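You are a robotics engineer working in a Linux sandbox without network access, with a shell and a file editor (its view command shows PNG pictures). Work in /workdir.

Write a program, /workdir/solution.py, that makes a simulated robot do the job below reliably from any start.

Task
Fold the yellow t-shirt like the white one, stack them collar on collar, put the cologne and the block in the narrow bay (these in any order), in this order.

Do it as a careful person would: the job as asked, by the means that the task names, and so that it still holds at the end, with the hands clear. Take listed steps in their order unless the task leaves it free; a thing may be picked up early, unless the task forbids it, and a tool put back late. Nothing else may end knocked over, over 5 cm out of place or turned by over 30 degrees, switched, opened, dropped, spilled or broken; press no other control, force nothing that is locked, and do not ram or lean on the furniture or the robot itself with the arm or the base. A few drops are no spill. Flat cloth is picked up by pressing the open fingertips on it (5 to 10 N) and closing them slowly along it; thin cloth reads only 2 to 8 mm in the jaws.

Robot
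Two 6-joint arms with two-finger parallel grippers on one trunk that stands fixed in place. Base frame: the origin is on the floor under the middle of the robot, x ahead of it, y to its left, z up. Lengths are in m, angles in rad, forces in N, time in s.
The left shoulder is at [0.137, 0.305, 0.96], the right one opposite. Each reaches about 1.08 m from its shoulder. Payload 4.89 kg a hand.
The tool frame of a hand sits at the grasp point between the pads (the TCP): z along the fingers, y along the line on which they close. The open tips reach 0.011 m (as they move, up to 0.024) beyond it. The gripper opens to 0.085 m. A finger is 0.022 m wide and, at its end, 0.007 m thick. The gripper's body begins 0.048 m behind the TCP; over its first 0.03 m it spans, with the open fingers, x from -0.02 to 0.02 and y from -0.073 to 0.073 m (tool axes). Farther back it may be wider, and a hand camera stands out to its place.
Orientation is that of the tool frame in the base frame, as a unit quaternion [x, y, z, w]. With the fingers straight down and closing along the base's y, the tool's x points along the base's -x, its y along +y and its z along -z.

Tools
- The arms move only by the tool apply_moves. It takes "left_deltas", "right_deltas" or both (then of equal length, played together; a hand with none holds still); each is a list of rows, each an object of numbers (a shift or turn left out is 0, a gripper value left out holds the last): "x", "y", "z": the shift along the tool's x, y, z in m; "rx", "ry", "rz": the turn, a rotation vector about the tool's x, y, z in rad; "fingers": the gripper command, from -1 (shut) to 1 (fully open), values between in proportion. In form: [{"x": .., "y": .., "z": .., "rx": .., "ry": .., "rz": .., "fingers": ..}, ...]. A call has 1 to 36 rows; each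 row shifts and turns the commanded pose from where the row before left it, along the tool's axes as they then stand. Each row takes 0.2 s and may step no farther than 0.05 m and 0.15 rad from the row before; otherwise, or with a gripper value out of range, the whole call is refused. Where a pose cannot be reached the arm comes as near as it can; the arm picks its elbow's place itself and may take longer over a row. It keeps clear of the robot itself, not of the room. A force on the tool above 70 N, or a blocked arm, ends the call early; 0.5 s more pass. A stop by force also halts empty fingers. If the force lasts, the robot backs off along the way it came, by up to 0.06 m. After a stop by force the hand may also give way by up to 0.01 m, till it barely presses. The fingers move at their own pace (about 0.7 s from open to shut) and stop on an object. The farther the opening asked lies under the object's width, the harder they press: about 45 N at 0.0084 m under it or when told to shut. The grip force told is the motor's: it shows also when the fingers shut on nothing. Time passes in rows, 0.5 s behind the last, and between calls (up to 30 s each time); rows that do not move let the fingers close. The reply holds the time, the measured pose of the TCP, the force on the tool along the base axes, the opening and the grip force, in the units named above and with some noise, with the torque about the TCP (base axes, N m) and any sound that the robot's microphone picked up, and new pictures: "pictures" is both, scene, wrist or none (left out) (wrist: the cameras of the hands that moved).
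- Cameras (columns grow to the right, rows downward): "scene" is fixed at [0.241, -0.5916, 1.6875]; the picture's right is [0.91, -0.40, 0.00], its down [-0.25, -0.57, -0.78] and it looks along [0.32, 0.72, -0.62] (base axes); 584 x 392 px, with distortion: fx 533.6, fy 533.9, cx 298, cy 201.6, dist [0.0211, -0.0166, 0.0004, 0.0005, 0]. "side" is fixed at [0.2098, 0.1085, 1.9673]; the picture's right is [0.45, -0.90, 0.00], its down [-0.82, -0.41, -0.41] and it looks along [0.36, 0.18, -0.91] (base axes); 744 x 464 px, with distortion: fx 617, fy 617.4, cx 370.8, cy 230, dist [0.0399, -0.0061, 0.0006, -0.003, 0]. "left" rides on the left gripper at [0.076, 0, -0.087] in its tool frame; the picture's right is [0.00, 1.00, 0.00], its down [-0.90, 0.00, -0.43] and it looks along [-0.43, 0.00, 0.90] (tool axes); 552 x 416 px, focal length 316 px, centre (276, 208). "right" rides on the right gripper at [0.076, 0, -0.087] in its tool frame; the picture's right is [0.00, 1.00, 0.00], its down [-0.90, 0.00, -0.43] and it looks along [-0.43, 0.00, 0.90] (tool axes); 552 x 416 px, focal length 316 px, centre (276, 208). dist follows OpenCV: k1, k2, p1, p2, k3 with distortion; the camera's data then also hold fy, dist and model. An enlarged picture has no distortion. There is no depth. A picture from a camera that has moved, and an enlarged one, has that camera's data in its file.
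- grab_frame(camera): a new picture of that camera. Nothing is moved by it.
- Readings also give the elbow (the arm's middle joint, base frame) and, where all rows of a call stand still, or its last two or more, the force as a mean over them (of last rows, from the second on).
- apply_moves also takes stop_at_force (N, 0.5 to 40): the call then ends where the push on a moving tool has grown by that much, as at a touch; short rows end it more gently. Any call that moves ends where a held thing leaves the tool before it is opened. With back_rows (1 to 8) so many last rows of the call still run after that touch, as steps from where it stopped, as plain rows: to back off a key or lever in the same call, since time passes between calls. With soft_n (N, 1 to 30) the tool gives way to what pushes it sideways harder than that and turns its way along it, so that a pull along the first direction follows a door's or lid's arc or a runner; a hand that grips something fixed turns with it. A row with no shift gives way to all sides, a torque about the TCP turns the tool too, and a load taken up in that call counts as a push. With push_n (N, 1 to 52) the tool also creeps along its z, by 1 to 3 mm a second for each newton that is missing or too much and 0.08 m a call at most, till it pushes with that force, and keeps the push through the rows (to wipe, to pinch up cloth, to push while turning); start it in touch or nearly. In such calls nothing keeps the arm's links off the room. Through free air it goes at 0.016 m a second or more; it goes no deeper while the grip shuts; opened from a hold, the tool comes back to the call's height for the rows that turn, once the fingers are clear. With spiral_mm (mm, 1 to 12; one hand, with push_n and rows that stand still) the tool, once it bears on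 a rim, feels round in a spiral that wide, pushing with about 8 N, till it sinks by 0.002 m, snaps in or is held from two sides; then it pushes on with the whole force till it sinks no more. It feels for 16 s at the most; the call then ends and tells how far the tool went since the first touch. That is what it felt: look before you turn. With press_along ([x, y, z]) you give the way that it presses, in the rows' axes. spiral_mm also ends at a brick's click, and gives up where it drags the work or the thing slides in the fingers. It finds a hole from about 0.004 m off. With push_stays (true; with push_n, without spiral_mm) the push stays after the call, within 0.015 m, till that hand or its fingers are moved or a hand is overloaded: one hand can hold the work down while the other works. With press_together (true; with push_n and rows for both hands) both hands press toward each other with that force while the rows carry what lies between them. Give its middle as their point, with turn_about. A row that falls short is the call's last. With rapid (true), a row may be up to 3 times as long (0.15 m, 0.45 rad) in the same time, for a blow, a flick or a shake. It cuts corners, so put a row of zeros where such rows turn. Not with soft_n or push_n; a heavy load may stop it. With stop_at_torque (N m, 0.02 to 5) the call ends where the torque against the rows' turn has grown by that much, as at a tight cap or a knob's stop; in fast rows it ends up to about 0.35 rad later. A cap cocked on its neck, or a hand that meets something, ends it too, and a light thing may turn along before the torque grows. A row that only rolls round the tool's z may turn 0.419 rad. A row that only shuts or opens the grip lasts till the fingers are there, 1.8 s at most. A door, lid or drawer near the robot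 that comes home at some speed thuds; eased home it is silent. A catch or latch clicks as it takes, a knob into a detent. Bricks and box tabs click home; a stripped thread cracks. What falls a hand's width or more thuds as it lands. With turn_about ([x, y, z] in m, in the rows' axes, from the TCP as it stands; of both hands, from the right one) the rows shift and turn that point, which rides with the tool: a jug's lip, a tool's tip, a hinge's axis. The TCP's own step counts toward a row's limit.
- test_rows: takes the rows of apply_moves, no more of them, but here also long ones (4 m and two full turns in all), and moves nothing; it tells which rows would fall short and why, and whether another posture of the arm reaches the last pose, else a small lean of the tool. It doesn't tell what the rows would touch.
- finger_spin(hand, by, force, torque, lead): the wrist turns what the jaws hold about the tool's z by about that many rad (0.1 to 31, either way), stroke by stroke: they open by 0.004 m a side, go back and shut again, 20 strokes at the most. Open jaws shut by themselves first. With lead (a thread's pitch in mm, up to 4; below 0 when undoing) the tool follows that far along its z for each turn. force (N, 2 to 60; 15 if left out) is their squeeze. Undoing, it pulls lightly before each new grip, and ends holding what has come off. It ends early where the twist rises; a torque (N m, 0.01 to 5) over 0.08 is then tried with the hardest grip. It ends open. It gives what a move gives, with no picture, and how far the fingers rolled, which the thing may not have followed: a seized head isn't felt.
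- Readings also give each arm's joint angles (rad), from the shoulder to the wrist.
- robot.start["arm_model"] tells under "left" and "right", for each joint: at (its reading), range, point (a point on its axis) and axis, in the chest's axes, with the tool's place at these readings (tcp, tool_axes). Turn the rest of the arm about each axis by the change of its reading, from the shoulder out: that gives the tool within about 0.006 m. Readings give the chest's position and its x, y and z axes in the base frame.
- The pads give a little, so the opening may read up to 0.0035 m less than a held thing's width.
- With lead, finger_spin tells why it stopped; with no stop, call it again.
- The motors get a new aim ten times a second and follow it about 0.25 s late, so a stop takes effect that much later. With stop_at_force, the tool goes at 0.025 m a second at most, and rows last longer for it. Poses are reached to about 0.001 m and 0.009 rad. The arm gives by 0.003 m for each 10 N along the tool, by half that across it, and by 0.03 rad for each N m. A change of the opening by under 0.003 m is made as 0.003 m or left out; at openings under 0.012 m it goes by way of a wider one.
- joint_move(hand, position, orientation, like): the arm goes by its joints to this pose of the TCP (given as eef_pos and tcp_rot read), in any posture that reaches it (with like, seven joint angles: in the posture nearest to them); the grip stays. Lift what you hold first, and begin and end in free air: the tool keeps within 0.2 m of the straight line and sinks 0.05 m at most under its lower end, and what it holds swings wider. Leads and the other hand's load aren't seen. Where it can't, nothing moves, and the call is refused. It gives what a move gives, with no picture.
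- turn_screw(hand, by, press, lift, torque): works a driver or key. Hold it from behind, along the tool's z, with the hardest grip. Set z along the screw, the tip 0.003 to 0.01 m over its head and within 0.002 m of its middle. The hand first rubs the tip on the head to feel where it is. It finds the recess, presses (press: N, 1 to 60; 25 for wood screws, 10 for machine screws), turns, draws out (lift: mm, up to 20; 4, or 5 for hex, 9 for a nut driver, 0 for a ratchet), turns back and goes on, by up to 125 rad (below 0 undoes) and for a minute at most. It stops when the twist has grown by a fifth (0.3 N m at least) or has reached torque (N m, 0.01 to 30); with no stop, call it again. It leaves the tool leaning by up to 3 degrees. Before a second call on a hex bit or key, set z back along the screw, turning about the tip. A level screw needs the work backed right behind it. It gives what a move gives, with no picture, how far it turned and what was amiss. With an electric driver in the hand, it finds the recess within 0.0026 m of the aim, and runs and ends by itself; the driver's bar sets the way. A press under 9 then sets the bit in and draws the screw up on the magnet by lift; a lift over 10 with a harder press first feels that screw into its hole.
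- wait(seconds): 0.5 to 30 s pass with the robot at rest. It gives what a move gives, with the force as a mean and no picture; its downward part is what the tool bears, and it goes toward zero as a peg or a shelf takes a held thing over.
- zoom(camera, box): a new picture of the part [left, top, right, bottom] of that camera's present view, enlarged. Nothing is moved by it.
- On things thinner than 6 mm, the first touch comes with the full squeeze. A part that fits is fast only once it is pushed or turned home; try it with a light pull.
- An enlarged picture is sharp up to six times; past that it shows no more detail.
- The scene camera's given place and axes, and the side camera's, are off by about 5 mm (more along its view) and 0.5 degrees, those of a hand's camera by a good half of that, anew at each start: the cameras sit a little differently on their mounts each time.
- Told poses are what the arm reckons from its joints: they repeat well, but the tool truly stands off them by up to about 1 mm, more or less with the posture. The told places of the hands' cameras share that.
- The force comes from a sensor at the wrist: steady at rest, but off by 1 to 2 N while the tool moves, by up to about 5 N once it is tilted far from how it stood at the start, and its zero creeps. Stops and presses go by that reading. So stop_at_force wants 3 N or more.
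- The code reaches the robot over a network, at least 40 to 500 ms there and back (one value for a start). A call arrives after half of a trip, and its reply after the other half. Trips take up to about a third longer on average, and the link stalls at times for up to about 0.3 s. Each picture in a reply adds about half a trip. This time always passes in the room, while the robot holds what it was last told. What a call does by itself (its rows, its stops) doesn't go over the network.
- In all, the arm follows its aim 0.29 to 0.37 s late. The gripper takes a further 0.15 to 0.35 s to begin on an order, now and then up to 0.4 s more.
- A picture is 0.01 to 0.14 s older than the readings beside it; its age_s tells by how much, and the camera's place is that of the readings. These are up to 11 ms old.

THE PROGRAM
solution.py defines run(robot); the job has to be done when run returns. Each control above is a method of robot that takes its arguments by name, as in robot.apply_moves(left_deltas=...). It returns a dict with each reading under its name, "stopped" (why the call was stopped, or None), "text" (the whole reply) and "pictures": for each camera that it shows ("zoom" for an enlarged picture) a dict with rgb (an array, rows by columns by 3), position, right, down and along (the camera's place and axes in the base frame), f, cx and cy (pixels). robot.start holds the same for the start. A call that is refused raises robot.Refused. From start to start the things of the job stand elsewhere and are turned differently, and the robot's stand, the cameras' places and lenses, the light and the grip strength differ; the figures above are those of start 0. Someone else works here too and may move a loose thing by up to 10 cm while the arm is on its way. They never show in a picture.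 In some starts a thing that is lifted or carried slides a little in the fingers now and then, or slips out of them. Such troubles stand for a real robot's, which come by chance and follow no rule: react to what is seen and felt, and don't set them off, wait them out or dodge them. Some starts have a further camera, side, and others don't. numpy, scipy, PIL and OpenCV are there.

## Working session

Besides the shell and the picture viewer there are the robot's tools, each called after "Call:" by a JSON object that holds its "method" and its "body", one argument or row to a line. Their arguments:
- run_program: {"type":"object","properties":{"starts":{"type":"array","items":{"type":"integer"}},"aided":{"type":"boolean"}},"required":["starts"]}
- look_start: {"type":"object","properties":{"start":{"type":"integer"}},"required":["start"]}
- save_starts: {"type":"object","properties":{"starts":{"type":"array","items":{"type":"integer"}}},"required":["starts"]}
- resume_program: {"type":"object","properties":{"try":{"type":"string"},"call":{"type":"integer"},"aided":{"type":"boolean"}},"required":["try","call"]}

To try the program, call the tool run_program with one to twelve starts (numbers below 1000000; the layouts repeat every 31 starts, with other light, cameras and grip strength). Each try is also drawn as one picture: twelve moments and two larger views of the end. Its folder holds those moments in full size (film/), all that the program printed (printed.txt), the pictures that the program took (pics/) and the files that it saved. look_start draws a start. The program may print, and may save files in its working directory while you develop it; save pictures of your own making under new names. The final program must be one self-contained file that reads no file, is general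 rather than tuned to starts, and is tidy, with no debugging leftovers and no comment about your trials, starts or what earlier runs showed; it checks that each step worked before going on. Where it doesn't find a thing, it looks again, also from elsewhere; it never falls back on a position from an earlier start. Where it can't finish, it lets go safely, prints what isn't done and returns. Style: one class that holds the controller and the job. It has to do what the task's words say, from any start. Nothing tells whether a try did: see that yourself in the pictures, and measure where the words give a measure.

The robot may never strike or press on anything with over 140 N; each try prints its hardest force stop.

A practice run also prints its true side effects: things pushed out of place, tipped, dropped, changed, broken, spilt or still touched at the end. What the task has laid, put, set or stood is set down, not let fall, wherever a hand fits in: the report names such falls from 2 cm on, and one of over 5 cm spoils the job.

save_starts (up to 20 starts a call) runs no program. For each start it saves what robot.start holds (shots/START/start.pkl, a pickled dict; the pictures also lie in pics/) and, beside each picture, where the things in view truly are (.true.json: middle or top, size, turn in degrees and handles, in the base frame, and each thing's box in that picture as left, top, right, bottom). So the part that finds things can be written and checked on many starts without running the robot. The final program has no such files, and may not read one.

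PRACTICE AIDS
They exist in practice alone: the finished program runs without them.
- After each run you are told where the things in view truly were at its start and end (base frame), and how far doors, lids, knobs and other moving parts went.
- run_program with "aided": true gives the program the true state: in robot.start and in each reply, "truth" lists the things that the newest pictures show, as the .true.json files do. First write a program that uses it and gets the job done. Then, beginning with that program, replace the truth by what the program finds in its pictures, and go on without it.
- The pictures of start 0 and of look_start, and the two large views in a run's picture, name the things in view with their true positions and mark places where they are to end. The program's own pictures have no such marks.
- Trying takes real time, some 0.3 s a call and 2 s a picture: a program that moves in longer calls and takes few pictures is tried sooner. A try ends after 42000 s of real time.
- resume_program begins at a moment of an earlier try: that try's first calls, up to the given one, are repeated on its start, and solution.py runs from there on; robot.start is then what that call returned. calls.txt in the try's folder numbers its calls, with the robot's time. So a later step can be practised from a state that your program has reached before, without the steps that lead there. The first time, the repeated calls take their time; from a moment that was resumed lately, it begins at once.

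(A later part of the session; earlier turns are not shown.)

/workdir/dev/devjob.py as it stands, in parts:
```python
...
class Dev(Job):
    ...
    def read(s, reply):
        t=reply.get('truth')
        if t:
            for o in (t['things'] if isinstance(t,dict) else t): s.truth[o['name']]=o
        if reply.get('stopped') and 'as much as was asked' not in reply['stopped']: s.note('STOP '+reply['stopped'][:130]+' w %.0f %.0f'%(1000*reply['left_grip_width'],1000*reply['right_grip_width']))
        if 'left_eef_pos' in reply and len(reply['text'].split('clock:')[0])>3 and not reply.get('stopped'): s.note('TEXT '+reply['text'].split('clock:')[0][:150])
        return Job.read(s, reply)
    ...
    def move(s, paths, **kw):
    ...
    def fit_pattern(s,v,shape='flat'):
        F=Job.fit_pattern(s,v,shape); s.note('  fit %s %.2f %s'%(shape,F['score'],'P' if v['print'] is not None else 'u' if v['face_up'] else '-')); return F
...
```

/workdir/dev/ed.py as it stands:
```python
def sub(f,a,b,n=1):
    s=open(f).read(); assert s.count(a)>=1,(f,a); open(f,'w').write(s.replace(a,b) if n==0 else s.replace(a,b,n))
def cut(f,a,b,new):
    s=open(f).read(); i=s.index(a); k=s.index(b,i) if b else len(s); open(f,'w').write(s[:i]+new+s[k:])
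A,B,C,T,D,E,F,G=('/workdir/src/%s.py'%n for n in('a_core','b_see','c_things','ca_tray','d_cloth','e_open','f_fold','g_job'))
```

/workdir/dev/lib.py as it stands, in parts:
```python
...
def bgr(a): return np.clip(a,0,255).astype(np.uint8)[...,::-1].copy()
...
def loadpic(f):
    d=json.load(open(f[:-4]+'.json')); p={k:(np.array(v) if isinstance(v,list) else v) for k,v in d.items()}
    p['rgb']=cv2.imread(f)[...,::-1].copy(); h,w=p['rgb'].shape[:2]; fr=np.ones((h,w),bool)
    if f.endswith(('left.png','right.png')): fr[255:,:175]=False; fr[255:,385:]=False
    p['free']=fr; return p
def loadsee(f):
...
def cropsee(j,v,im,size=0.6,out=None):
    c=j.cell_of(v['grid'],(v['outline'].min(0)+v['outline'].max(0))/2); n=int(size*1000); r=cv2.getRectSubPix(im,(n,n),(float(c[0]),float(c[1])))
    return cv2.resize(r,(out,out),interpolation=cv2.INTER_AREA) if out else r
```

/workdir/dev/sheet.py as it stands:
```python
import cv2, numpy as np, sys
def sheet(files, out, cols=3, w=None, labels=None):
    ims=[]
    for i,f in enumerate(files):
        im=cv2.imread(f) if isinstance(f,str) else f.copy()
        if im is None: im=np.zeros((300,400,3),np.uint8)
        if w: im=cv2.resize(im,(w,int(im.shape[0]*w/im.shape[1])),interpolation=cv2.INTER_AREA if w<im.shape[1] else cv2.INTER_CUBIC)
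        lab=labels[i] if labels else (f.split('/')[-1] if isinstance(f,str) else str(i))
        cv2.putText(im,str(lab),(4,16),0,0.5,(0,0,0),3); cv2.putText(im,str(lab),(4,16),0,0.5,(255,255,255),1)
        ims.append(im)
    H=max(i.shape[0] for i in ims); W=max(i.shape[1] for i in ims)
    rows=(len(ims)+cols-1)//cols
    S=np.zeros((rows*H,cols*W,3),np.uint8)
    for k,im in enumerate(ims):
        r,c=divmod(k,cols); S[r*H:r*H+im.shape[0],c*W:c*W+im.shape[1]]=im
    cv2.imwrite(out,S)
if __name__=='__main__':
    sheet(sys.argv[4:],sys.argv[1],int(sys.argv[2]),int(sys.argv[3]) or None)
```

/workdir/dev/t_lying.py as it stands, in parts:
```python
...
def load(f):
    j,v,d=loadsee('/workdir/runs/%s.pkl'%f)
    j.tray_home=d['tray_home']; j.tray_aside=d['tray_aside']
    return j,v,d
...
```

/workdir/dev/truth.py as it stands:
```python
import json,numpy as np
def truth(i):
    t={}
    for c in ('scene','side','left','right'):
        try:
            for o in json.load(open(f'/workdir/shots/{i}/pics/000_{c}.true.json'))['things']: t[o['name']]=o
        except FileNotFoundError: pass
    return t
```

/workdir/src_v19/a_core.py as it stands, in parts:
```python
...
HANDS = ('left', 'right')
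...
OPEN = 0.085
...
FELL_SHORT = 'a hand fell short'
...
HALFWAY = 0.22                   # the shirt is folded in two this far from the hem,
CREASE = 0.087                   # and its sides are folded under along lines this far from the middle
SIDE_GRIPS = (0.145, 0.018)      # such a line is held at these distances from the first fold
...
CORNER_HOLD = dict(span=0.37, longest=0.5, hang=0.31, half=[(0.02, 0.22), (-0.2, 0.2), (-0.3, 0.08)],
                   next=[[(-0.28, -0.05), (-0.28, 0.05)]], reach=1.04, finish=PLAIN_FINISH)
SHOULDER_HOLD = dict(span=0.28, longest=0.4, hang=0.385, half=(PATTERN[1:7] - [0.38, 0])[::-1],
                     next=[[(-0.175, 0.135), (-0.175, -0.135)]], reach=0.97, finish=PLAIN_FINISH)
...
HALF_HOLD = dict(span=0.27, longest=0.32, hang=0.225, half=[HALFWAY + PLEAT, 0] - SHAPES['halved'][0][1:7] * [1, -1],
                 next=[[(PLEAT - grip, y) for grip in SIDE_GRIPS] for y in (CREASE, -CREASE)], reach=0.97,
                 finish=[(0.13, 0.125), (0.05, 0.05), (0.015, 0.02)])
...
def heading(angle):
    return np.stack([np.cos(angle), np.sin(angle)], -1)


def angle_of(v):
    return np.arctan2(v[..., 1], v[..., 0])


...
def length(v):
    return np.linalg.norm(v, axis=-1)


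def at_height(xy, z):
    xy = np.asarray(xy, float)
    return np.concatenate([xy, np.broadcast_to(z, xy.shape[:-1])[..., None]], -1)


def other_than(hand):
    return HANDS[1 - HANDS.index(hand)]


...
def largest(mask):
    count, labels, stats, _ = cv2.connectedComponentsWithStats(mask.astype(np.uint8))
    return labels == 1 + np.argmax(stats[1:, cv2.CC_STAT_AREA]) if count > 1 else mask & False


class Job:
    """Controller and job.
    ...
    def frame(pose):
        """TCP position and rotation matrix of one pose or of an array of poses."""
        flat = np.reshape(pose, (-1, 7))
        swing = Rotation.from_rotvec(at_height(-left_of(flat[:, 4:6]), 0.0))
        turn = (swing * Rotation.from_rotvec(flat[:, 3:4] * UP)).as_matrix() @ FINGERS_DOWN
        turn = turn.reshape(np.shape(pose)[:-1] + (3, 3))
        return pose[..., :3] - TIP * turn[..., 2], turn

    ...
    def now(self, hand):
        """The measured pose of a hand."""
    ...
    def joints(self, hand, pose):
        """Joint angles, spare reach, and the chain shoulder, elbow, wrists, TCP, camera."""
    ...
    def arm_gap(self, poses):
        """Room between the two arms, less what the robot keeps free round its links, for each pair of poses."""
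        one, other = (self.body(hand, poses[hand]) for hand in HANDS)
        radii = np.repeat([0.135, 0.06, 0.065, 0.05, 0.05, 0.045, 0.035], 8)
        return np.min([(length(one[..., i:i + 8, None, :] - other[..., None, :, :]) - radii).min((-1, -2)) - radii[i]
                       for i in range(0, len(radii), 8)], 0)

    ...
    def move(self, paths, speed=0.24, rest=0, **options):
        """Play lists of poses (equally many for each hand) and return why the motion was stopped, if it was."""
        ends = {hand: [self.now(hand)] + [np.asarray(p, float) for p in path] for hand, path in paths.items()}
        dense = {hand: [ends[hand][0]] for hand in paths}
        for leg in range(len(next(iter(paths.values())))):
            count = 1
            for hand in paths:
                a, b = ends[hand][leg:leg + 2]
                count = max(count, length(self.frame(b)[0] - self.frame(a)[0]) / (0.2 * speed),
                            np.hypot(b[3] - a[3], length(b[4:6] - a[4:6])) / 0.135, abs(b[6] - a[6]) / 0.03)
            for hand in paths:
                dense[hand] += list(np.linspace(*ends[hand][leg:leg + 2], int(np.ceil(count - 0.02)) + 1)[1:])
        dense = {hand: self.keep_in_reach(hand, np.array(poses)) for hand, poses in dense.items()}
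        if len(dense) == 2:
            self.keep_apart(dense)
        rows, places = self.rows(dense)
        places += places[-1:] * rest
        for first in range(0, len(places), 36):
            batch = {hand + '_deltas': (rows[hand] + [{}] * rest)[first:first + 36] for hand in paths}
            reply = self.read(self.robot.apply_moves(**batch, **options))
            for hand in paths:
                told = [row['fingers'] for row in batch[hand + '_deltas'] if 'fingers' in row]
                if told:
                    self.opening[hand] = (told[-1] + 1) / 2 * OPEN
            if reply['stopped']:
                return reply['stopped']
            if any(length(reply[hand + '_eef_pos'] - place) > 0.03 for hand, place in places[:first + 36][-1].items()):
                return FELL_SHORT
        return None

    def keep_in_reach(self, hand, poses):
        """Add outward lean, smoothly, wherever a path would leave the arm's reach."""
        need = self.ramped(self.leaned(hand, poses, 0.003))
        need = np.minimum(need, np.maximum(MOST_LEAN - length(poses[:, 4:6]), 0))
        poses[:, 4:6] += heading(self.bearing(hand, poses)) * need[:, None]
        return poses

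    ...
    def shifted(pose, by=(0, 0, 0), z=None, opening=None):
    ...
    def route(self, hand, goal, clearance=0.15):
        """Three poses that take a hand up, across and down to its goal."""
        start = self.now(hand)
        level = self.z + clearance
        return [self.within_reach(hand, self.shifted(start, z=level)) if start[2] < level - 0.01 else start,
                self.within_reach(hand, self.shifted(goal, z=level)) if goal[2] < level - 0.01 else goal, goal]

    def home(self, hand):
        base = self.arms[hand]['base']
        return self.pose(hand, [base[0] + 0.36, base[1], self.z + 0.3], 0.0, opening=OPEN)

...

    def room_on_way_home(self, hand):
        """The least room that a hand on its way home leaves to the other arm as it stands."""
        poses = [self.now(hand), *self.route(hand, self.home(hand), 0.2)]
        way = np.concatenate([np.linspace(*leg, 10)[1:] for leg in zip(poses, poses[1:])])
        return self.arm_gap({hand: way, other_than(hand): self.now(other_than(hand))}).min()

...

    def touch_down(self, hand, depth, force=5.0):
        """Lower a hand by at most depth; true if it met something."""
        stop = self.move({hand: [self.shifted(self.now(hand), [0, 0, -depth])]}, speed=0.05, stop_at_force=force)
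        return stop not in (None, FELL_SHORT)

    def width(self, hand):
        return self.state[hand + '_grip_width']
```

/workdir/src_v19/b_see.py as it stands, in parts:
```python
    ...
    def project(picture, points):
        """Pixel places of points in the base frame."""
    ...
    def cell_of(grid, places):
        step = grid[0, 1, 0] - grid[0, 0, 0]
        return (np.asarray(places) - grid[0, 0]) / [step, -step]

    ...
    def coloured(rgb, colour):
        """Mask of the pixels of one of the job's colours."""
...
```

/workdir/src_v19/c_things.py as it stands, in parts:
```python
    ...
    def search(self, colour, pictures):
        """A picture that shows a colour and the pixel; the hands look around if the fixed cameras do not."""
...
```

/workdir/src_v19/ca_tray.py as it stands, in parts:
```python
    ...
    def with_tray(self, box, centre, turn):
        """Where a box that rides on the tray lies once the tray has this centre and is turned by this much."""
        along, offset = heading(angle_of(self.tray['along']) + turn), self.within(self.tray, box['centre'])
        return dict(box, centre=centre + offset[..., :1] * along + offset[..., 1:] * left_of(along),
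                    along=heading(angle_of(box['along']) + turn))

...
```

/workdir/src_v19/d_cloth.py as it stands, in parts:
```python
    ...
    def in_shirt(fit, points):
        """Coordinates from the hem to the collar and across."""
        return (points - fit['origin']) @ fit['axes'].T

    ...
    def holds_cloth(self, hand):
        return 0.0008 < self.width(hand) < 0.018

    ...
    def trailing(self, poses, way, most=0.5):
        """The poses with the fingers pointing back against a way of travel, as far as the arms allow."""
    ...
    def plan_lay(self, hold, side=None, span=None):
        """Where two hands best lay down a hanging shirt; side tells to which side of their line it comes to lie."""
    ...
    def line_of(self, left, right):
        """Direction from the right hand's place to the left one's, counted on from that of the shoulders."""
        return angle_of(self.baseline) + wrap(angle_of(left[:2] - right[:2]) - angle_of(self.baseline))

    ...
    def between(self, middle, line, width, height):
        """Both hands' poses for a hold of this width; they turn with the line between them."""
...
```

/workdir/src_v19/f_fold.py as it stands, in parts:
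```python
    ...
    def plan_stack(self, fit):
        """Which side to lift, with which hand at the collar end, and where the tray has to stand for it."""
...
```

View /workdir/runs/022_start57/film.png

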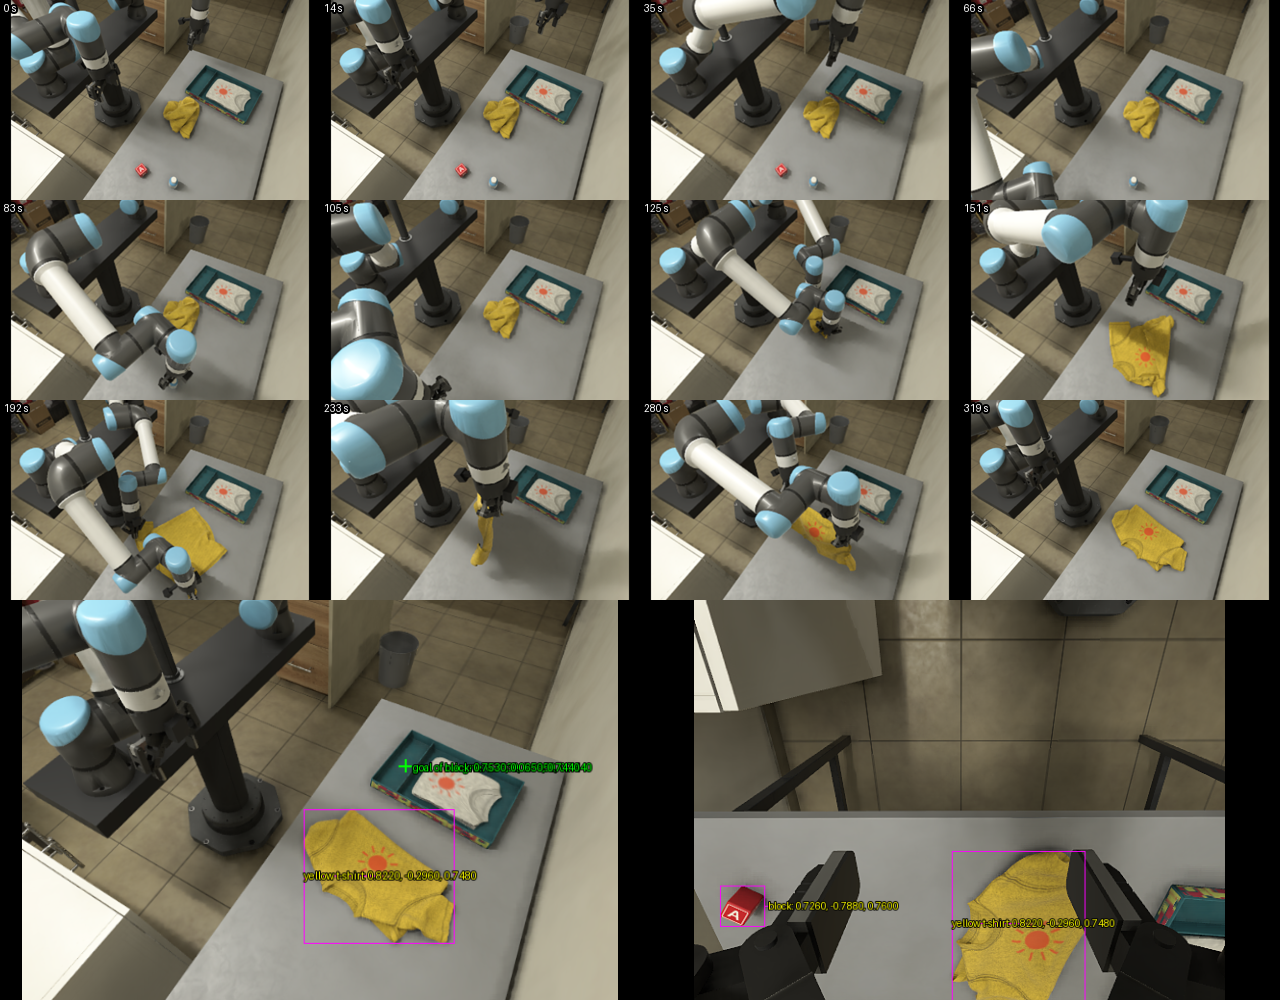

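```bash
cd /workdir/dev; cat t_shots.py | head -20; python3 - <<'E'
from lib import *
fs=sorted(glob.glob('/workdir/runs/022_start59/shot*.png')); print(fs)
ims=[cv2.resize(cv2.imread(f),(400,400)) for f in fs]+[cv2.resize(cv2.imread('/workdir/runs/022_start57/pics/137_left.png'),(400,400))]
j,v,d=loadsee('/workdir/runs/022_start59/see10.pkl'); im=bgr(v['rgb']*190/np.median(v['rgb'][v['mask']][:,0])); fit=j.fit_pattern(v,'halved')
for p in d['truth']['own_corners'][:2]: cv2.circle(im,tuple(int(x) for x in j.cell_of(v['grid'],np.array(p)[:2])),5,(255,0,0),-1)
for g in SIDE_GRIPS:
  for s in(1,-1): cv2.circle(im,tuple(int(x) for x in j.cell_of(v['grid'],fit['origin']+np.array([HALFWAY+g,s*CREASE])@fit['axes'])),9,(0,0,0) if s==1 else (90,90,90),2)
ims.append(cropsee(j,v,im,0.55,400))
sheet(ims,'/workdir/view/a.png',5)
E
```

```text
from lib import *
ims=[];labs=[]
for r in sys.argv[3:]:
  for f in sorted(glob.glob('/workdir/runs/%s/shot*.png'%r)):
    im=cv2.imread(f); k=int(sys.argv[1])/max(im.shape); ims.append(cv2.resize(im,None,fx=k,fy=k,interpolation=cv2.INTER_AREA)); labs.append(r[4:]+f.split('/')[-1][4:-10])
sheet(ims,'/workdir/view/a.png',int(sys.argv[2]),labels=labs)
['/workdir/runs/022_start59/shot01_n7_1_scene.png', '/workdir/runs/022_start59/shot02_n7_2_scene.png', '/workdir/runs/022_start59/shot03_n7_3_scene.png', '/workdir/runs/022_start59/shot04_n7_4_scene.png', '/workdir/runs/022_start59/shot05_n7_5_scene.png', '/workdir/runs/022_start59/shot06_n7_6_scene.png', '/workdir/runs/022_start59/shot07_n7_7_scene.png']
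```

View /workdir/view/a.png

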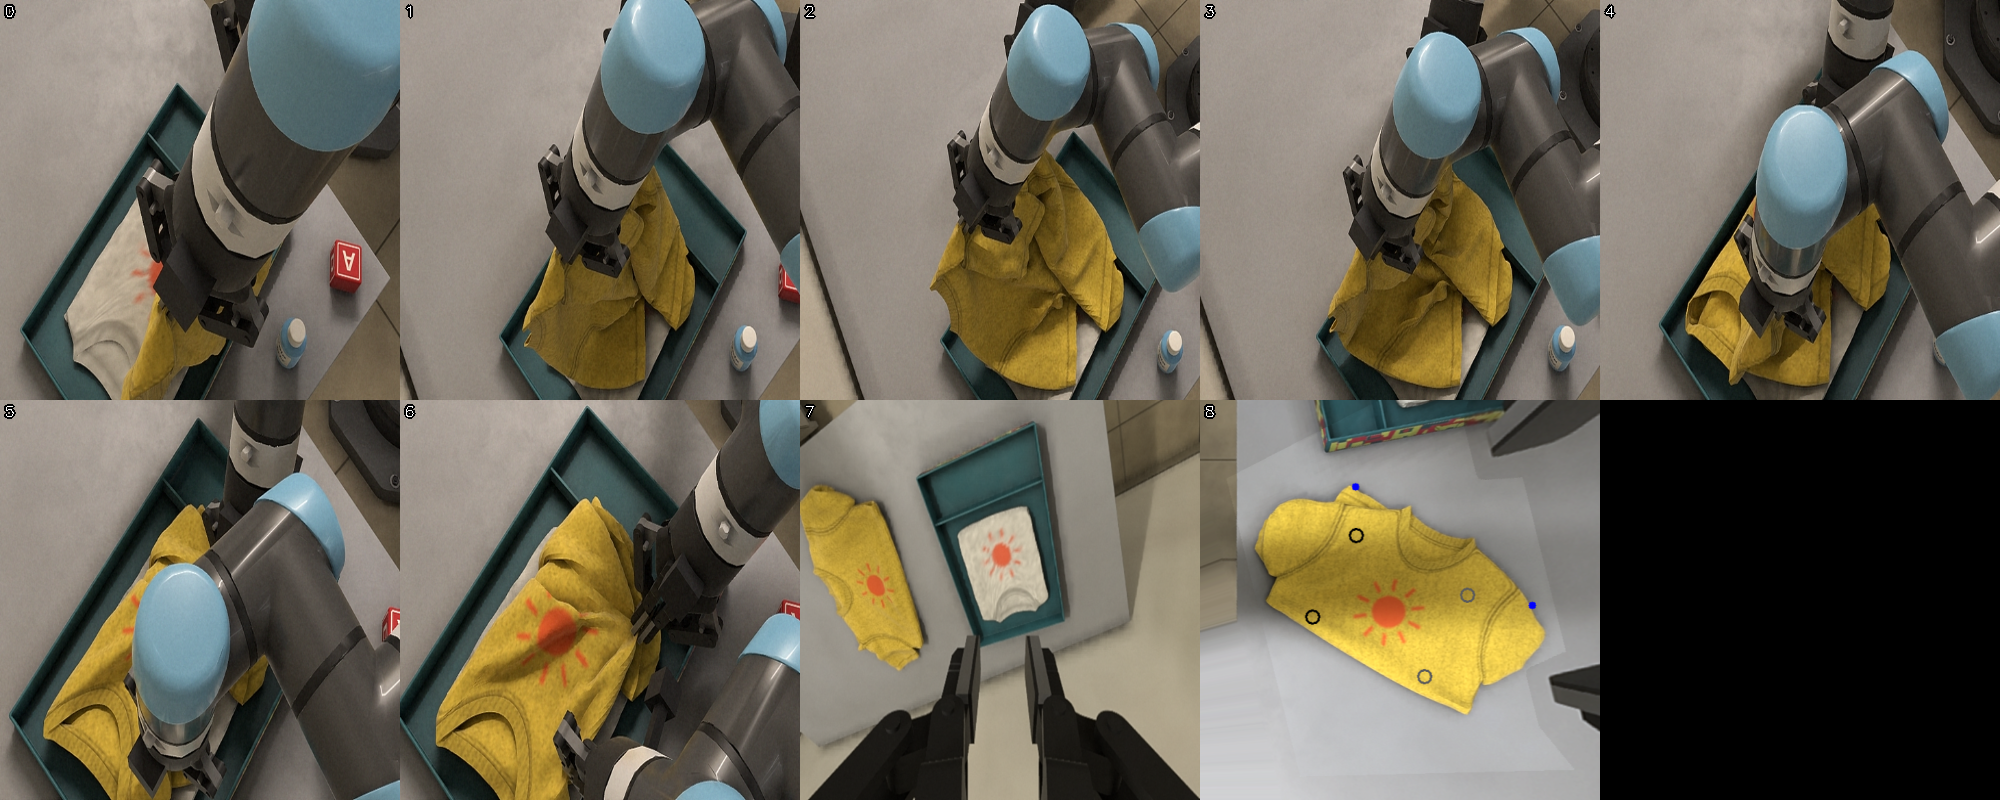

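```bash
cd /workdir/runs; for d in 021* 022*; do grep -A4 "  order" $d/log.txt | grep "order\|pinch" | cut -c12- | tr '\n' ' ' | sed "s/^/$d /"; echo; done | grep order; cat ../dev/t_hem.py; cd ../dev; cat > t_wpinch.py <<'E'
from lib import *
import re
ims=[];labs=[]
for R in sorted(glob.glob('/workdir/runs/02[12]*')):
    L=open(R+'/log.txt').read().split('\n'); k=[i for i,l in enumerate(L) if '  order' in l]
    if not k: continue
    see=[re.search(r'see\d+',l).group(0) for l in L[:k[0]] if '  see' in l][-1]
    j,v,d=loadsee(R+'/'+see+'.pkl'); 
    for kk in('tray_home','tray_aside','shape'): setattr(j,kk,d[kk])
    fit=j.fit_pattern(v,'halved'); p=j.plan_stack(fit); hand=HANDS[(1-p['order'])//2]
    if not p['poses']: continue
    q=p['poses'][hand]; o=p['poses'][other_than(hand)]
    hem=j.in_shirt(fit,np.array(d['truth']['own_corners'])[:2,:2])
    print(R[14:],L[k[0]][11:],p['order'],p['side'],'jaw skew %.2f lean %.2f | other %.2f %.2f'%(np.arcsin(heading(q[3])@fit['axes'][1]),q[4:6]@heading(q[3]),np.arcsin(heading(o[3])@fit['axes'][1]),o[4:6]@heading(o[3])),'hem',hem.ravel(),[l[12:] for l in L[k[0]:] if 'pinch' in l][:1])
E
python3 t_wpinch.py
```

```text
021_start0   order -1 side -1   pinch l z5 t0.0 w4 F2 r z8 t0.3 w4 F4 
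021_start14   order 1 side -1   pinch l z5 t0.0 w5 F3 r z7 t0.3 w2 F2 
021_start18   order -1 side -1   pinch l z6 t0.0 w3 F1 r z6 t0.1 w5 F3 
021_start24   order -1 side -1   pinch l z6 t0.2 w5 F3 r z5 t0.0 w4 F3 
021_start27   order 1 side -1   pinch l z6 t0.0 w9 F2 r z8 t0.3 w4 F3 
021_start28   order 1 side -1   pinch l z7 t0.0 w3 F2 r z6 t0.2 w2 F2 
021_start4   order -1 side -1   pinch l z4 t0.0 w4 F3 r z5 t0.0 w4 F3 
021_start6   order -1 side -1   pinch l z5 t0.0 w4 F2 r z5 t0.0 w4 F2 
022_start33   order 1 side 1   pinch l z7 t0.2 w4 F4 r z5 t0.0 w5 F5 
022_start34   order -1 side -1   pinch l z4 t0.0 w3 F5 r z5 t0.1 w4 F6 
022_start36   order -1 side -1   pinch l z5 t0.0 w3 F5 r z7 t0.4 w4 F5 
022_start38   order 1 side -1   pinch l z5 t0.0 w4 F4 r z7 t0.4 w4 F4 
022_start40   order 1 side 1   pinch l z8 t0.4 w5 F2 r z5 t0.0 w6 F6 
022_start42   order 1 side 1   pinch l z5 t0.0 w9 F5 r z5 t0.1 w3 F5 
022_start43   order 1 side 1   pinch l z4 t0.0 w4 F3 r z6 t0.3 w2 F4 
022_start47   order -1 side -1   pinch l z4 t0.0 w2 F3 r z5 t0.0 w9 F7 
022_start48   order 1 side -1   pinch l z7 t0.0 w5 F4 r z6 t0.4 w4 F4 
022_start55   order -1 side -1   pinch l z6 t0.2 w2 F3 r z6 t0.0 w5 F4 
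022_start59   order 1 side 1   pinch l z5 t0.0 w3 F3 r z7 t0.4 w2 F4 
from lib import *
ims=[];labs=[]
for a in sys.argv[3:]:
  for f in sorted(glob.glob('/workdir/runs/'+a+'.pkl')):
    j,v,d=loadsee(f)
    if d.get('shape')!='halved': continue
    F=j.fit_pattern(v,'halved'); T=d['truth']
    k='own_corners'; c=np.array(T[k])
    print(f[14:],'hem',j.in_shirt(F,c[:2,:2]).ravel(),'z',c[:2,2]-j.z,'sleeves',j.in_shirt(F,c[2:,:2]).ravel())
    im=bgr(v['rgb']*190/np.median(v['rgb'][v['mask']][:,0]))
    for p in c[:2,:2]: cv2.circle(im,tuple(int(x) for x in j.cell_of(v['grid'],p)),5,(255,0,0),-1)
    for g in SIDE_GRIPS: cv2.circle(im,tuple(int(x) for x in j.cell_of(v['grid'],F['origin']+np.array([HALFWAY+g,-CREASE])@F['axes'])),5,(0,0,0),-1)
    ims.append(cropsee(j,v,im,0.56,int(sys.argv[1]))); labs.append(f[18:-4])
sheet(ims,'/workdir/view/a.png',int(sys.argv[2]),labels=labs)
021_start0   order -1 side -1 -1 -1 jaw skew 0.00 lean 0.40 | other -0.00 0.00 hem [ 0.406  0.152  0.377 -0.142] [' pinch l z5 t0.0 w4 F2 r z8 t0.3 w4 F4']
021_start14   order 1 side -1 1 -1 jaw skew -0.00 lean 0.00 | other 0.00 0.40 hem [ 0.376  0.11   0.344 -0.139] [' pinch l z5 t0.0 w5 F3 r z7 t0.3 w2 F2']
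021_start18   order -1 side -1 -1 -1 jaw skew 0.00 lean 0.10 | other 0.00 0.00 hem [ 0.368  0.162  0.388 -0.133] [' pinch l z6 t0.0 w3 F1 r z6 t0.1 w5 F3']
021_start24   order -1 side -1 -1 -1 jaw skew 0.13 lean 0.00 | other 0.13 0.20 hem [ 0.42   0.136  0.371 -0.127] [' pinch l z6 t0.2 w5 F3 r z5 t0.0 w4 F3']
021_start27   order 1 side -1 1 -1 jaw skew -0.00 lean 0.00 | other 0.00 0.40 hem [ 0.359  0.134  0.364 -0.124] [' pinch l z6 t0.0 w9 F2 r z8 t0.3 w4 F3']
021_start28   order 1 side -1 1 -1 jaw skew -0.13 lean 0.05 | other -0.00 0.25 hem [ 0.426  0.138  0.387 -0.119] [' pinch l z7 t0.0 w3 F2 r z6 t0.2 w2 F2']
021_start4   order -1 side -1 -1 -1 jaw skew 0.00 lean 0.00 | other 0.00 0.05 hem [ 0.406  0.15   0.382 -0.134] [' pinch l z4 t0.0 w4 F3 r z5 t0.0 w4 F3']
021_start6   order -1 side -1 -1 -1 jaw skew -0.00 lean 0.00 | other 0.00 0.00 hem [ 0.35   0.133  0.393 -0.143] [' pinch l z5 t0.0 w4 F2 r z5 t0.0 w4 F2']
022_start33   order 1 side 1 1 1 jaw skew -0.13 lean 0.25 | other -0.00 0.00 hem [ 0.402  0.15   0.413 -0.14 ] [' pinch l z7 t0.2 w4 F4 r z5 t0.0 w5 F5']
022_start34   order -1 side -1 -1 -1 jaw skew -0.00 lean 0.10 | other 0.00 0.00 hem [ 0.413  0.131  0.398 -0.142] [' pinch l z4 t0.0 w3 F5 r z5 t0.1 w4 F6']
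022_start36   order -1 side -1 -1 -1 jaw skew 0.00 lean 0.40 | other 0.00 0.00 hem [ 0.39   0.158  0.415 -0.133] [' pinch l z5 t0.0 w3 F5 r z7 t0.4 w4 F5']
022_start38   order 1 side -1 1 -1 jaw skew 0.00 lean 0.00 | other 0.00 0.40 hem [ 0.378  0.147  0.369 -0.118] [' pinch l z5 t0.0 w4 F4 r z7 t0.4 w4 F4']
022_start40   order 1 side 1 1 1 jaw skew -0.00 lean 0.40 | other 0.00 0.00 hem [ 0.418  0.135  0.387 -0.104] [' pinch l z8 t0.4 w5 F2 r z5 t0.0 w6 F6']
022_start42   order 1 side 1 1 1 jaw skew 0.00 lean 0.00 | other -0.13 0.15 hem [ 0.398  0.138  0.369 -0.147] [' pinch l z5 t0.0 w9 F5 r z5 t0.1 w3 F5']
022_start43   order 1 side 1 1 1 jaw skew 0.00 lean 0.05 | other 0.00 -0.30 hem [ 0.394  0.165  0.432 -0.137] [' pinch l z4 t0.0 w4 F3 r z6 t0.3 w2 F4']
022_start47   order -1 side -1 -1 -1 jaw skew 0.00 lean 0.00 | other 0.00 0.00 hem [ 0.434  0.14   0.411 -0.118] [' pinch l z4 t0.0 w2 F3 r z5 t0.0 w9 F7']
022_start48   order 1 side -1 1 -1 jaw skew 0.00 lean 0.00 | other 0.00 0.40 hem [ 0.358  0.157  0.343 -0.094] [' pinch l z7 t0.0 w5 F4 r z6 t0.4 w4 F4']
022_start55   order -1 side -1 -1 -1 jaw skew -0.00 lean 0.00 | other 0.13 0.15 hem [ 0.423  0.143  0.392 -0.09 ] [' pinch l z6 t0.2 w2 F3 r z6 t0.0 w5 F4']
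022_start59   order 1 side 1 1 1 jaw skew 0.00 lean 0.00 | other -0.00 0.40 hem [ 0.423  0.119  0.394 -0.172] [' pinch l z5 t0.0 w3 F3 r z7 t0.4 w2 F4']
```

```bash
cd /workdir/dev; ls ../runs/022_start33/film ../runs/022_start33/pics | tr '\n' ' ' | cut -c1-1500; python3 - <<'E'
from lib import *
ims=[];labs=[]
for R in sorted(glob.glob('/workdir/runs/022*')):
    if R.endswith(('57','59')): continue
    d=pickle.load(open(sorted(glob.glob(R+'/see*.pkl'))[-1],'rb'))
    fs=[f for f in sorted(glob.glob(R+'/pics/*.png')) if f.endswith(('left.png','right.png'))][-14:]
    c=at_height(Job.with_tray(type('o',(),dict(tray=d['tray'],within=staticmethod(Job.within)))(),d['pile'],d['tray_home']['centre'],angle_of(d['tray_home']['along'])-angle_of(d['tray']['along']))['centre'],0.79)
    best=None
    for f in fs:
        p=loadpic(f); px=Job.project(p,c); h,w=p['rgb'].shape[:2]; off=c-p['position']; elev=-off[2]/length(off)
        if 60<px[0]<w-60 and 40<px[1]<h-120 and (best is None or elev<best[0]): best=(elev,f,px,length(off),p)
    if best:
        e,f,px,dist,p=best; r=int(0.17*p['f']/dist)
        ims.append(cv2.resize(cv2.getRectSubPix(bgr(p['rgb']),(2*r,2*r),(float(px[0]),float(px[1]))),(400,400))); labs.append('%s %.2f top %.3f'%(R[18:],e,d['truth']['top_z']))
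sheet(ims,'/workdir/view/a.png',5,labels=labs)
E
```

```text
../runs/022_start33/film: 00_0s.png 01_25s.png 02_65s.png 03_83s.png 04_111s.png 05_144s.png 06_186s.png 07_232s.png 08_296s.png 09_370s.png 10_457s.png 11_542s.png  ../runs/022_start33/pics: 000_left.json 000_left.png 000_right.json 000_right.png 000_scene.json 000_scene.png 000_side.json 000_side.png 004_right.json 004_right.png 006_right.json 006_right.png 007_scene.json 007_scene.png 012_right.json 012_right.png 015_right.json 015_right.png 016_zoom.json 016_zoom.png 019_right.json 019_right.png 031_right.json 031_right.png 033_right.json 033_right.png 049_left.json 049_left.png 053_right.json 053_right.png 054_zoom.json 054_zoom.png 064_right.json 064_right.png 065_zoom.json 065_zoom.png 080_right.json 080_right.png 081_zoom.json 081_zoom.png 083_right.json 083_right.png 084_zoom.json 084_zoom.png 100_right.json 100_right.png 101_zoom.json 101_zoom.png 103_right.json 103_right.png 104_zoom.json 104_zoom.png 120_right.json 120_right.png 121_zoom.json 121_zoom.png 123_right.json 123_right.png 124_zoom.json 124_zoom.png 137_right.json 137_right.png 138_zoom.json 138_zoom.png 140_right.json 140_right.png 141_zoom.json 141_zoom.png 154_right.json 154_right.png 155_zoom.json 155_zoom.png 157_right.json 157_right.png 158_zoom.json 158_zoom.png 173_right.json 173_right.png 175_zoom.json 175_zoom.png 177_right.json 177_right.png 178_zoom.json 178_zoom.png 181_left.json 181_left.png 183_left.json 183_left.png 192_zoom.json 192_zoom.png 194_zoom.json 194_zoom.png 196_zoom.json 196_
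```

View /workdir/view/a.png

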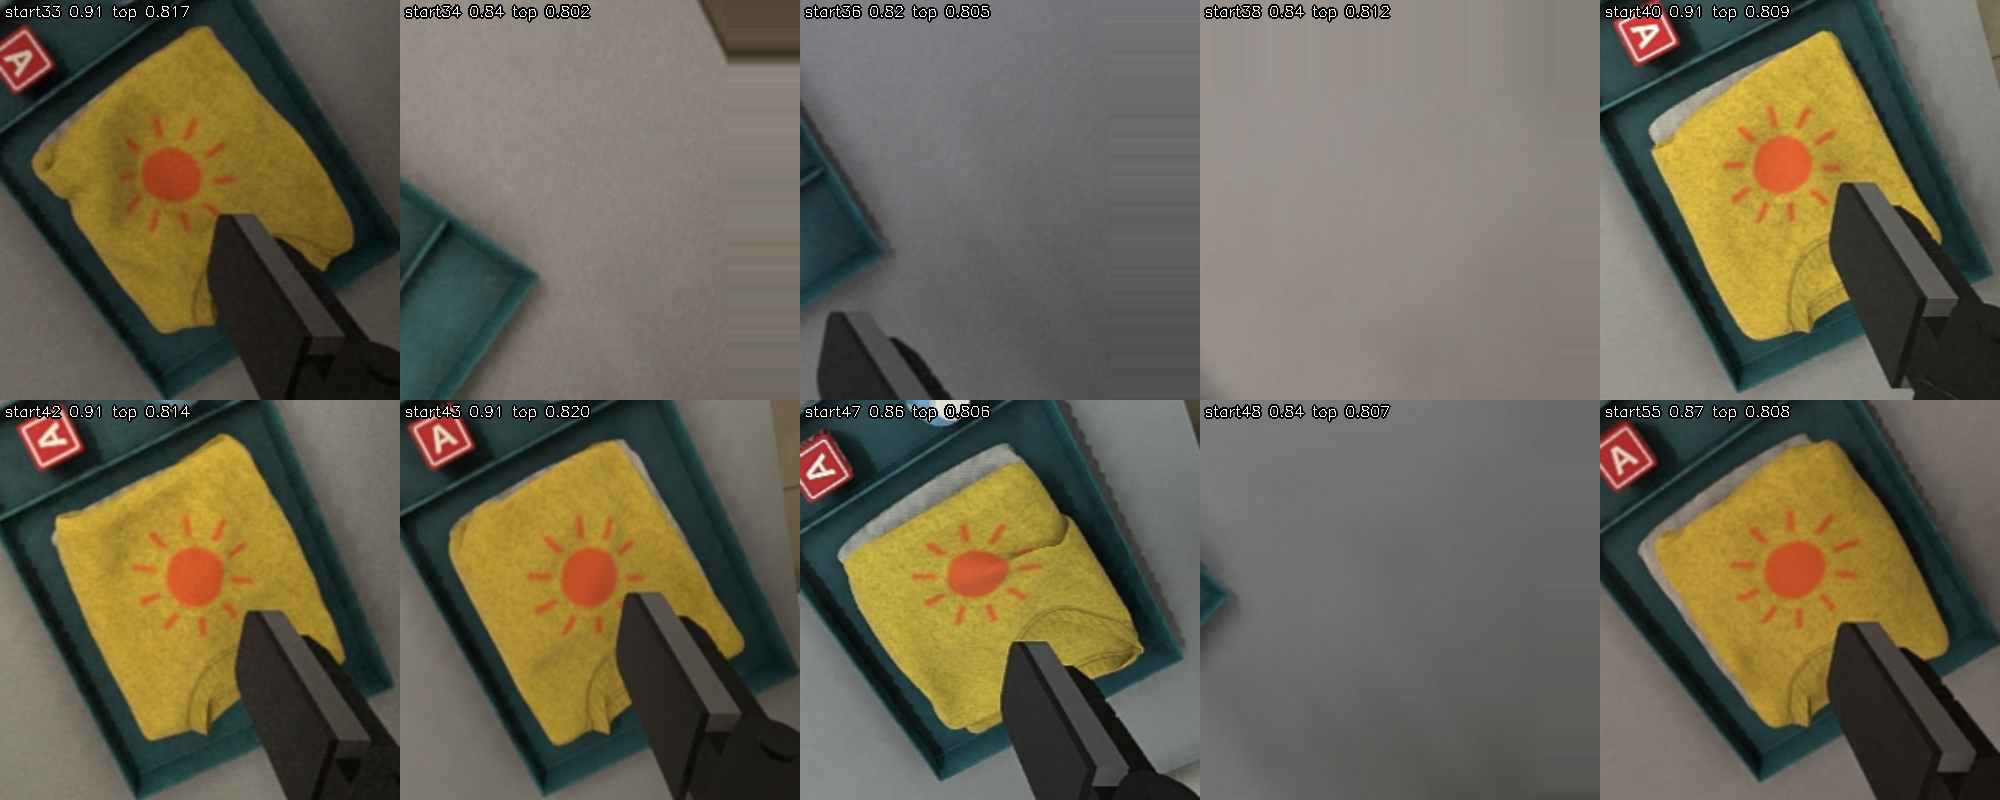

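```bash
cd /workdir/dev; python3 - <<'E'
from lib import *
ims=[];labs=[]
for R in sorted(glob.glob('/workdir/runs/022*')):
    if R.endswith(('57','59')): continue
    im=cv2.imread(sorted(glob.glob(R+'/film/*.png'))[-1]); m=largest(Job.coloured(im[...,::-1].astype(np.float32),'yellow'))
    if not m.any(): continue
    c=np.argwhere(m).mean(0)[::-1]; r=int(np.sqrt(m.sum())*1.25)
    ims.append(cv2.resize(cv2.getRectSubPix(im,(2*r,2*r),(float(c[0]),float(c[1]))),(380,380),interpolation=cv2.INTER_CUBIC)); labs.append(R[18:])
sheet(ims,'/workdir/view/a.png',5,labels=labs)
E
```

```text
(no output)
```

View /workdir/view/a.png

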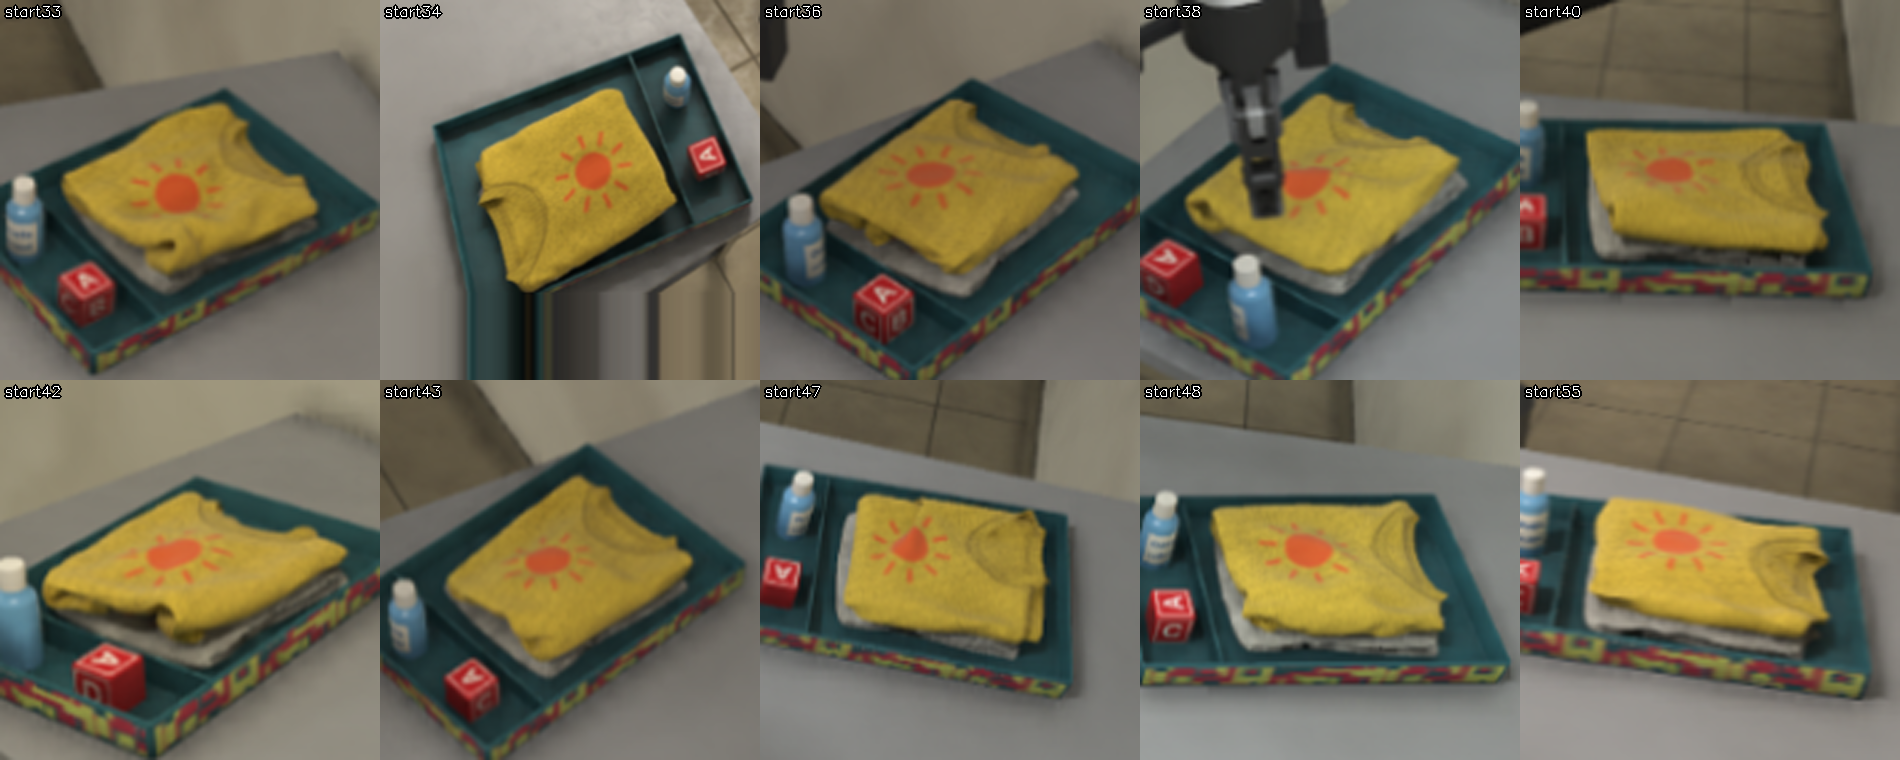

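```bash
cd /workdir/dev; python3 - <<'E'
from ed import *
cut(A,"            for hand in paths:\n                told =","    def keep_in_reach",'''            short = any(length(reply[hand + '_eef_pos'] - place) > 0.03 for hand, place in places[:first + 36][-1].items())
            stop = reply['stopped'] or (FELL_SHORT if short else None)
            for hand in paths:
                told = [(row['fingers'] + 1) / 2 * OPEN for row in batch[hand + '_deltas'] if 'fingers' in row]
                if told and not stop:
                    self.opening[hand] = told[-1]
                elif told:
                    self.opening[hand] = min(self.width(hand), told[-1] if reply[hand + '_finger_force'] > 5 else OPEN)
            if stop:
                return stop
        return None

''')
cut(A,"    def room_on_way_home(self","    def touch_down",'''    def crowding(self, groups):
        """How close the arms come to each other if the hands go home in these groups, one after the other."""
        poses, total = {hand: self.now(hand) for hand in HANDS}, 0.0
        for group in groups:
            ways = {hand: [poses[hand], *self.route(hand, self.home(hand), 0.2)] for hand in group}
            ways = {hand: np.concatenate([np.linspace(*leg, 10) for leg in zip(way, way[1:])]) for hand, way in ways.items()}
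            total += (np.maximum(0.03 - self.arm_gap({**poses, **ways}), 0) ** 2).sum()
            poses.update({hand: self.home(hand) for hand in group})
        return total

    def go_home(self, hands):
        """Take hands home, along with a free one that is in their way; an arm that is stuck goes by its joints."""
        away = [hand for hand in HANDS if length((self.now(hand) - self.home(hand))[:6]) > 0.04]
        asked, free = [hand for hand in away if hand in hands], [hand for hand in away if hand in hands or not self.holds_cloth(hand)]
        if not asked:
            return
        for group in min([[asked], [free], *itertools.permutations([hand] for hand in free)], key=self.crowding):
            if self.move({hand: self.route(hand, self.home(hand), 0.2) for hand in group}):
                for hand in sorted(group, key=lambda hand: self.crowding([[hand]])):
                    tcp, turn = self.frame(self.home(hand))
                    with contextlib.suppress(self.robot.Refused):
                        self.read(self.robot.joint_move(hand=hand, position=tcp.tolist(),
                                                        orientation=Rotation.from_matrix(turn).as_quat().tolist(),
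                                                        like=list(self.robot.start[hand + '_joint angles'])))

''')
E
grep -rh "finger_force" /workdir/runs/022_start57/*.txt | head -3
cat > t_home.py <<'E'
from lib import *
for R in sorted(glob.glob('/workdir/runs/022*')):
    j,v,d=loadsee(R+'/see04.pkl')
    for k in('tray_home','tray_aside'): setattr(j,k,d[k])
    for name,hold,side in(('C',CORNER_HOLD,1),('C',CORNER_HOLD,-1),('S',SHOULDER_HOLD,1),('S',SHOULDER_HOLD,-1),('H',HALF_HOLD,None)):
        p=j.plan_lay(hold,side); line=j.line_of(p['left'][1],p['right'][1]); j.twist={'left':-np.pi,'right':0.0}
        P=j.between((p['left'][1]+p['right'][1])/2,line,hold['span'],0.01)
        if name=='H': P=j.trailing(P,p['along'])
        P={h:j.shifted(q,[0,0,0.08]) for h,q in P.items()}; j.now=lambda h:P[h]
        def gaps(groups):
            poses=dict(P); out=[]
            for g in groups:
                ways={h:[poses[h],*j.route(h,j.home(h),0.2)] for h in g}; ways={h:np.concatenate([np.linspace(*l,10) for l in zip(w,w[1:])]) for h,w in ways.items()}
                out.append(j.arm_gap({**poses,**ways}).min()); poses.update({h:j.home(h) for h in g})
            return min(out)
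        opts=[[['left','right']],[['left'],['right']],[['right'],['left']]]
        c=[j.crowding(o) for o in opts]; g=[gaps(o) for o in opts]
        if min(g)<0.0: print(R[18:],name,'start %.3f'%j.arm_gap(P),np.array(g),'best',int(np.argmin(c)),'%.3f'%g[int(np.argmin(c))])
E
python3 t_home.py
```

```text
start33 C start -0.033 [-0.033 -0.033 -0.033] best 2 -0.033
start33 S start 0.029 [ 0.004 -0.011  0.029] best 2 0.029
start34 C start -0.021 [-0.053 -0.021 -0.065] best 1 -0.021
start34 S start 0.046 [ 0.022  0.02  -0.006] best 1 0.020
start36 C start -0.051 [-0.085 -0.051 -0.088] best 1 -0.051
start36 S start 0.048 [ 0.017  0.034 -0.005] best 1 0.034
start36 H start 0.015 [ 0.005  0.015 -0.018] best 1 0.015
start38 C start -0.088 [-0.088 -0.088 -0.101] best 1 -0.088
start38 S start 0.048 [ 0.016  0.037 -0.006] best 1 0.037
start38 H start 0.017 [ 0.007  0.017 -0.017] best 1 0.017
start40 C start -0.024 [-0.033 -0.036 -0.024] best 2 -0.024
start40 S start 0.008 [-0.024 -0.036  0.008] best 2 0.008
start42 S start -0.006 [-0.006 -0.013 -0.006] best 2 -0.006
start43 S start -0.022 [-0.045 -0.045 -0.023] best 2 -0.023
start47 C start -0.080 [-0.08  -0.084 -0.08 ] best 2 -0.080
start47 S start -0.011 [-0.046 -0.051 -0.011] best 2 -0.011
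start47 H start 0.037 [ 0.018 -0.014 -0.011] best 0 0.018
start48 C start -0.078 [-0.078 -0.078 -0.079] best 1 -0.078
start48 S start 0.046 [ 0.014  0.03  -0.008] best 1 0.030
start48 H start 0.011 [-0.001  0.011 -0.011] best 1 0.011
start55 C start -0.073 [-0.073 -0.075 -0.073] best 2 -0.073
start55 S start -0.038 [-0.038 -0.053 -0.038] best 2 -0.038
start55 H start 0.040 [ 0.016 -0.011  0.004] best 0 0.016
start57 C start -0.086 [-0.086 -0.086 -0.086] best 2 -0.086
start57 S start 0.002 [-0.034 -0.045  0.002] best 2 0.002
start57 H start 0.033 [ 0.012 -0.021 -0.008] best 0 0.012
start59 C start -0.081 [-0.081 -0.106 -0.081] best 2 -0.081
start59 S start -0.052 [-0.052 -0.055 -0.052] best 2 -0.052
start59 H start 0.041 [ 0.018 -0.009  0.001] best 0 0.018
```

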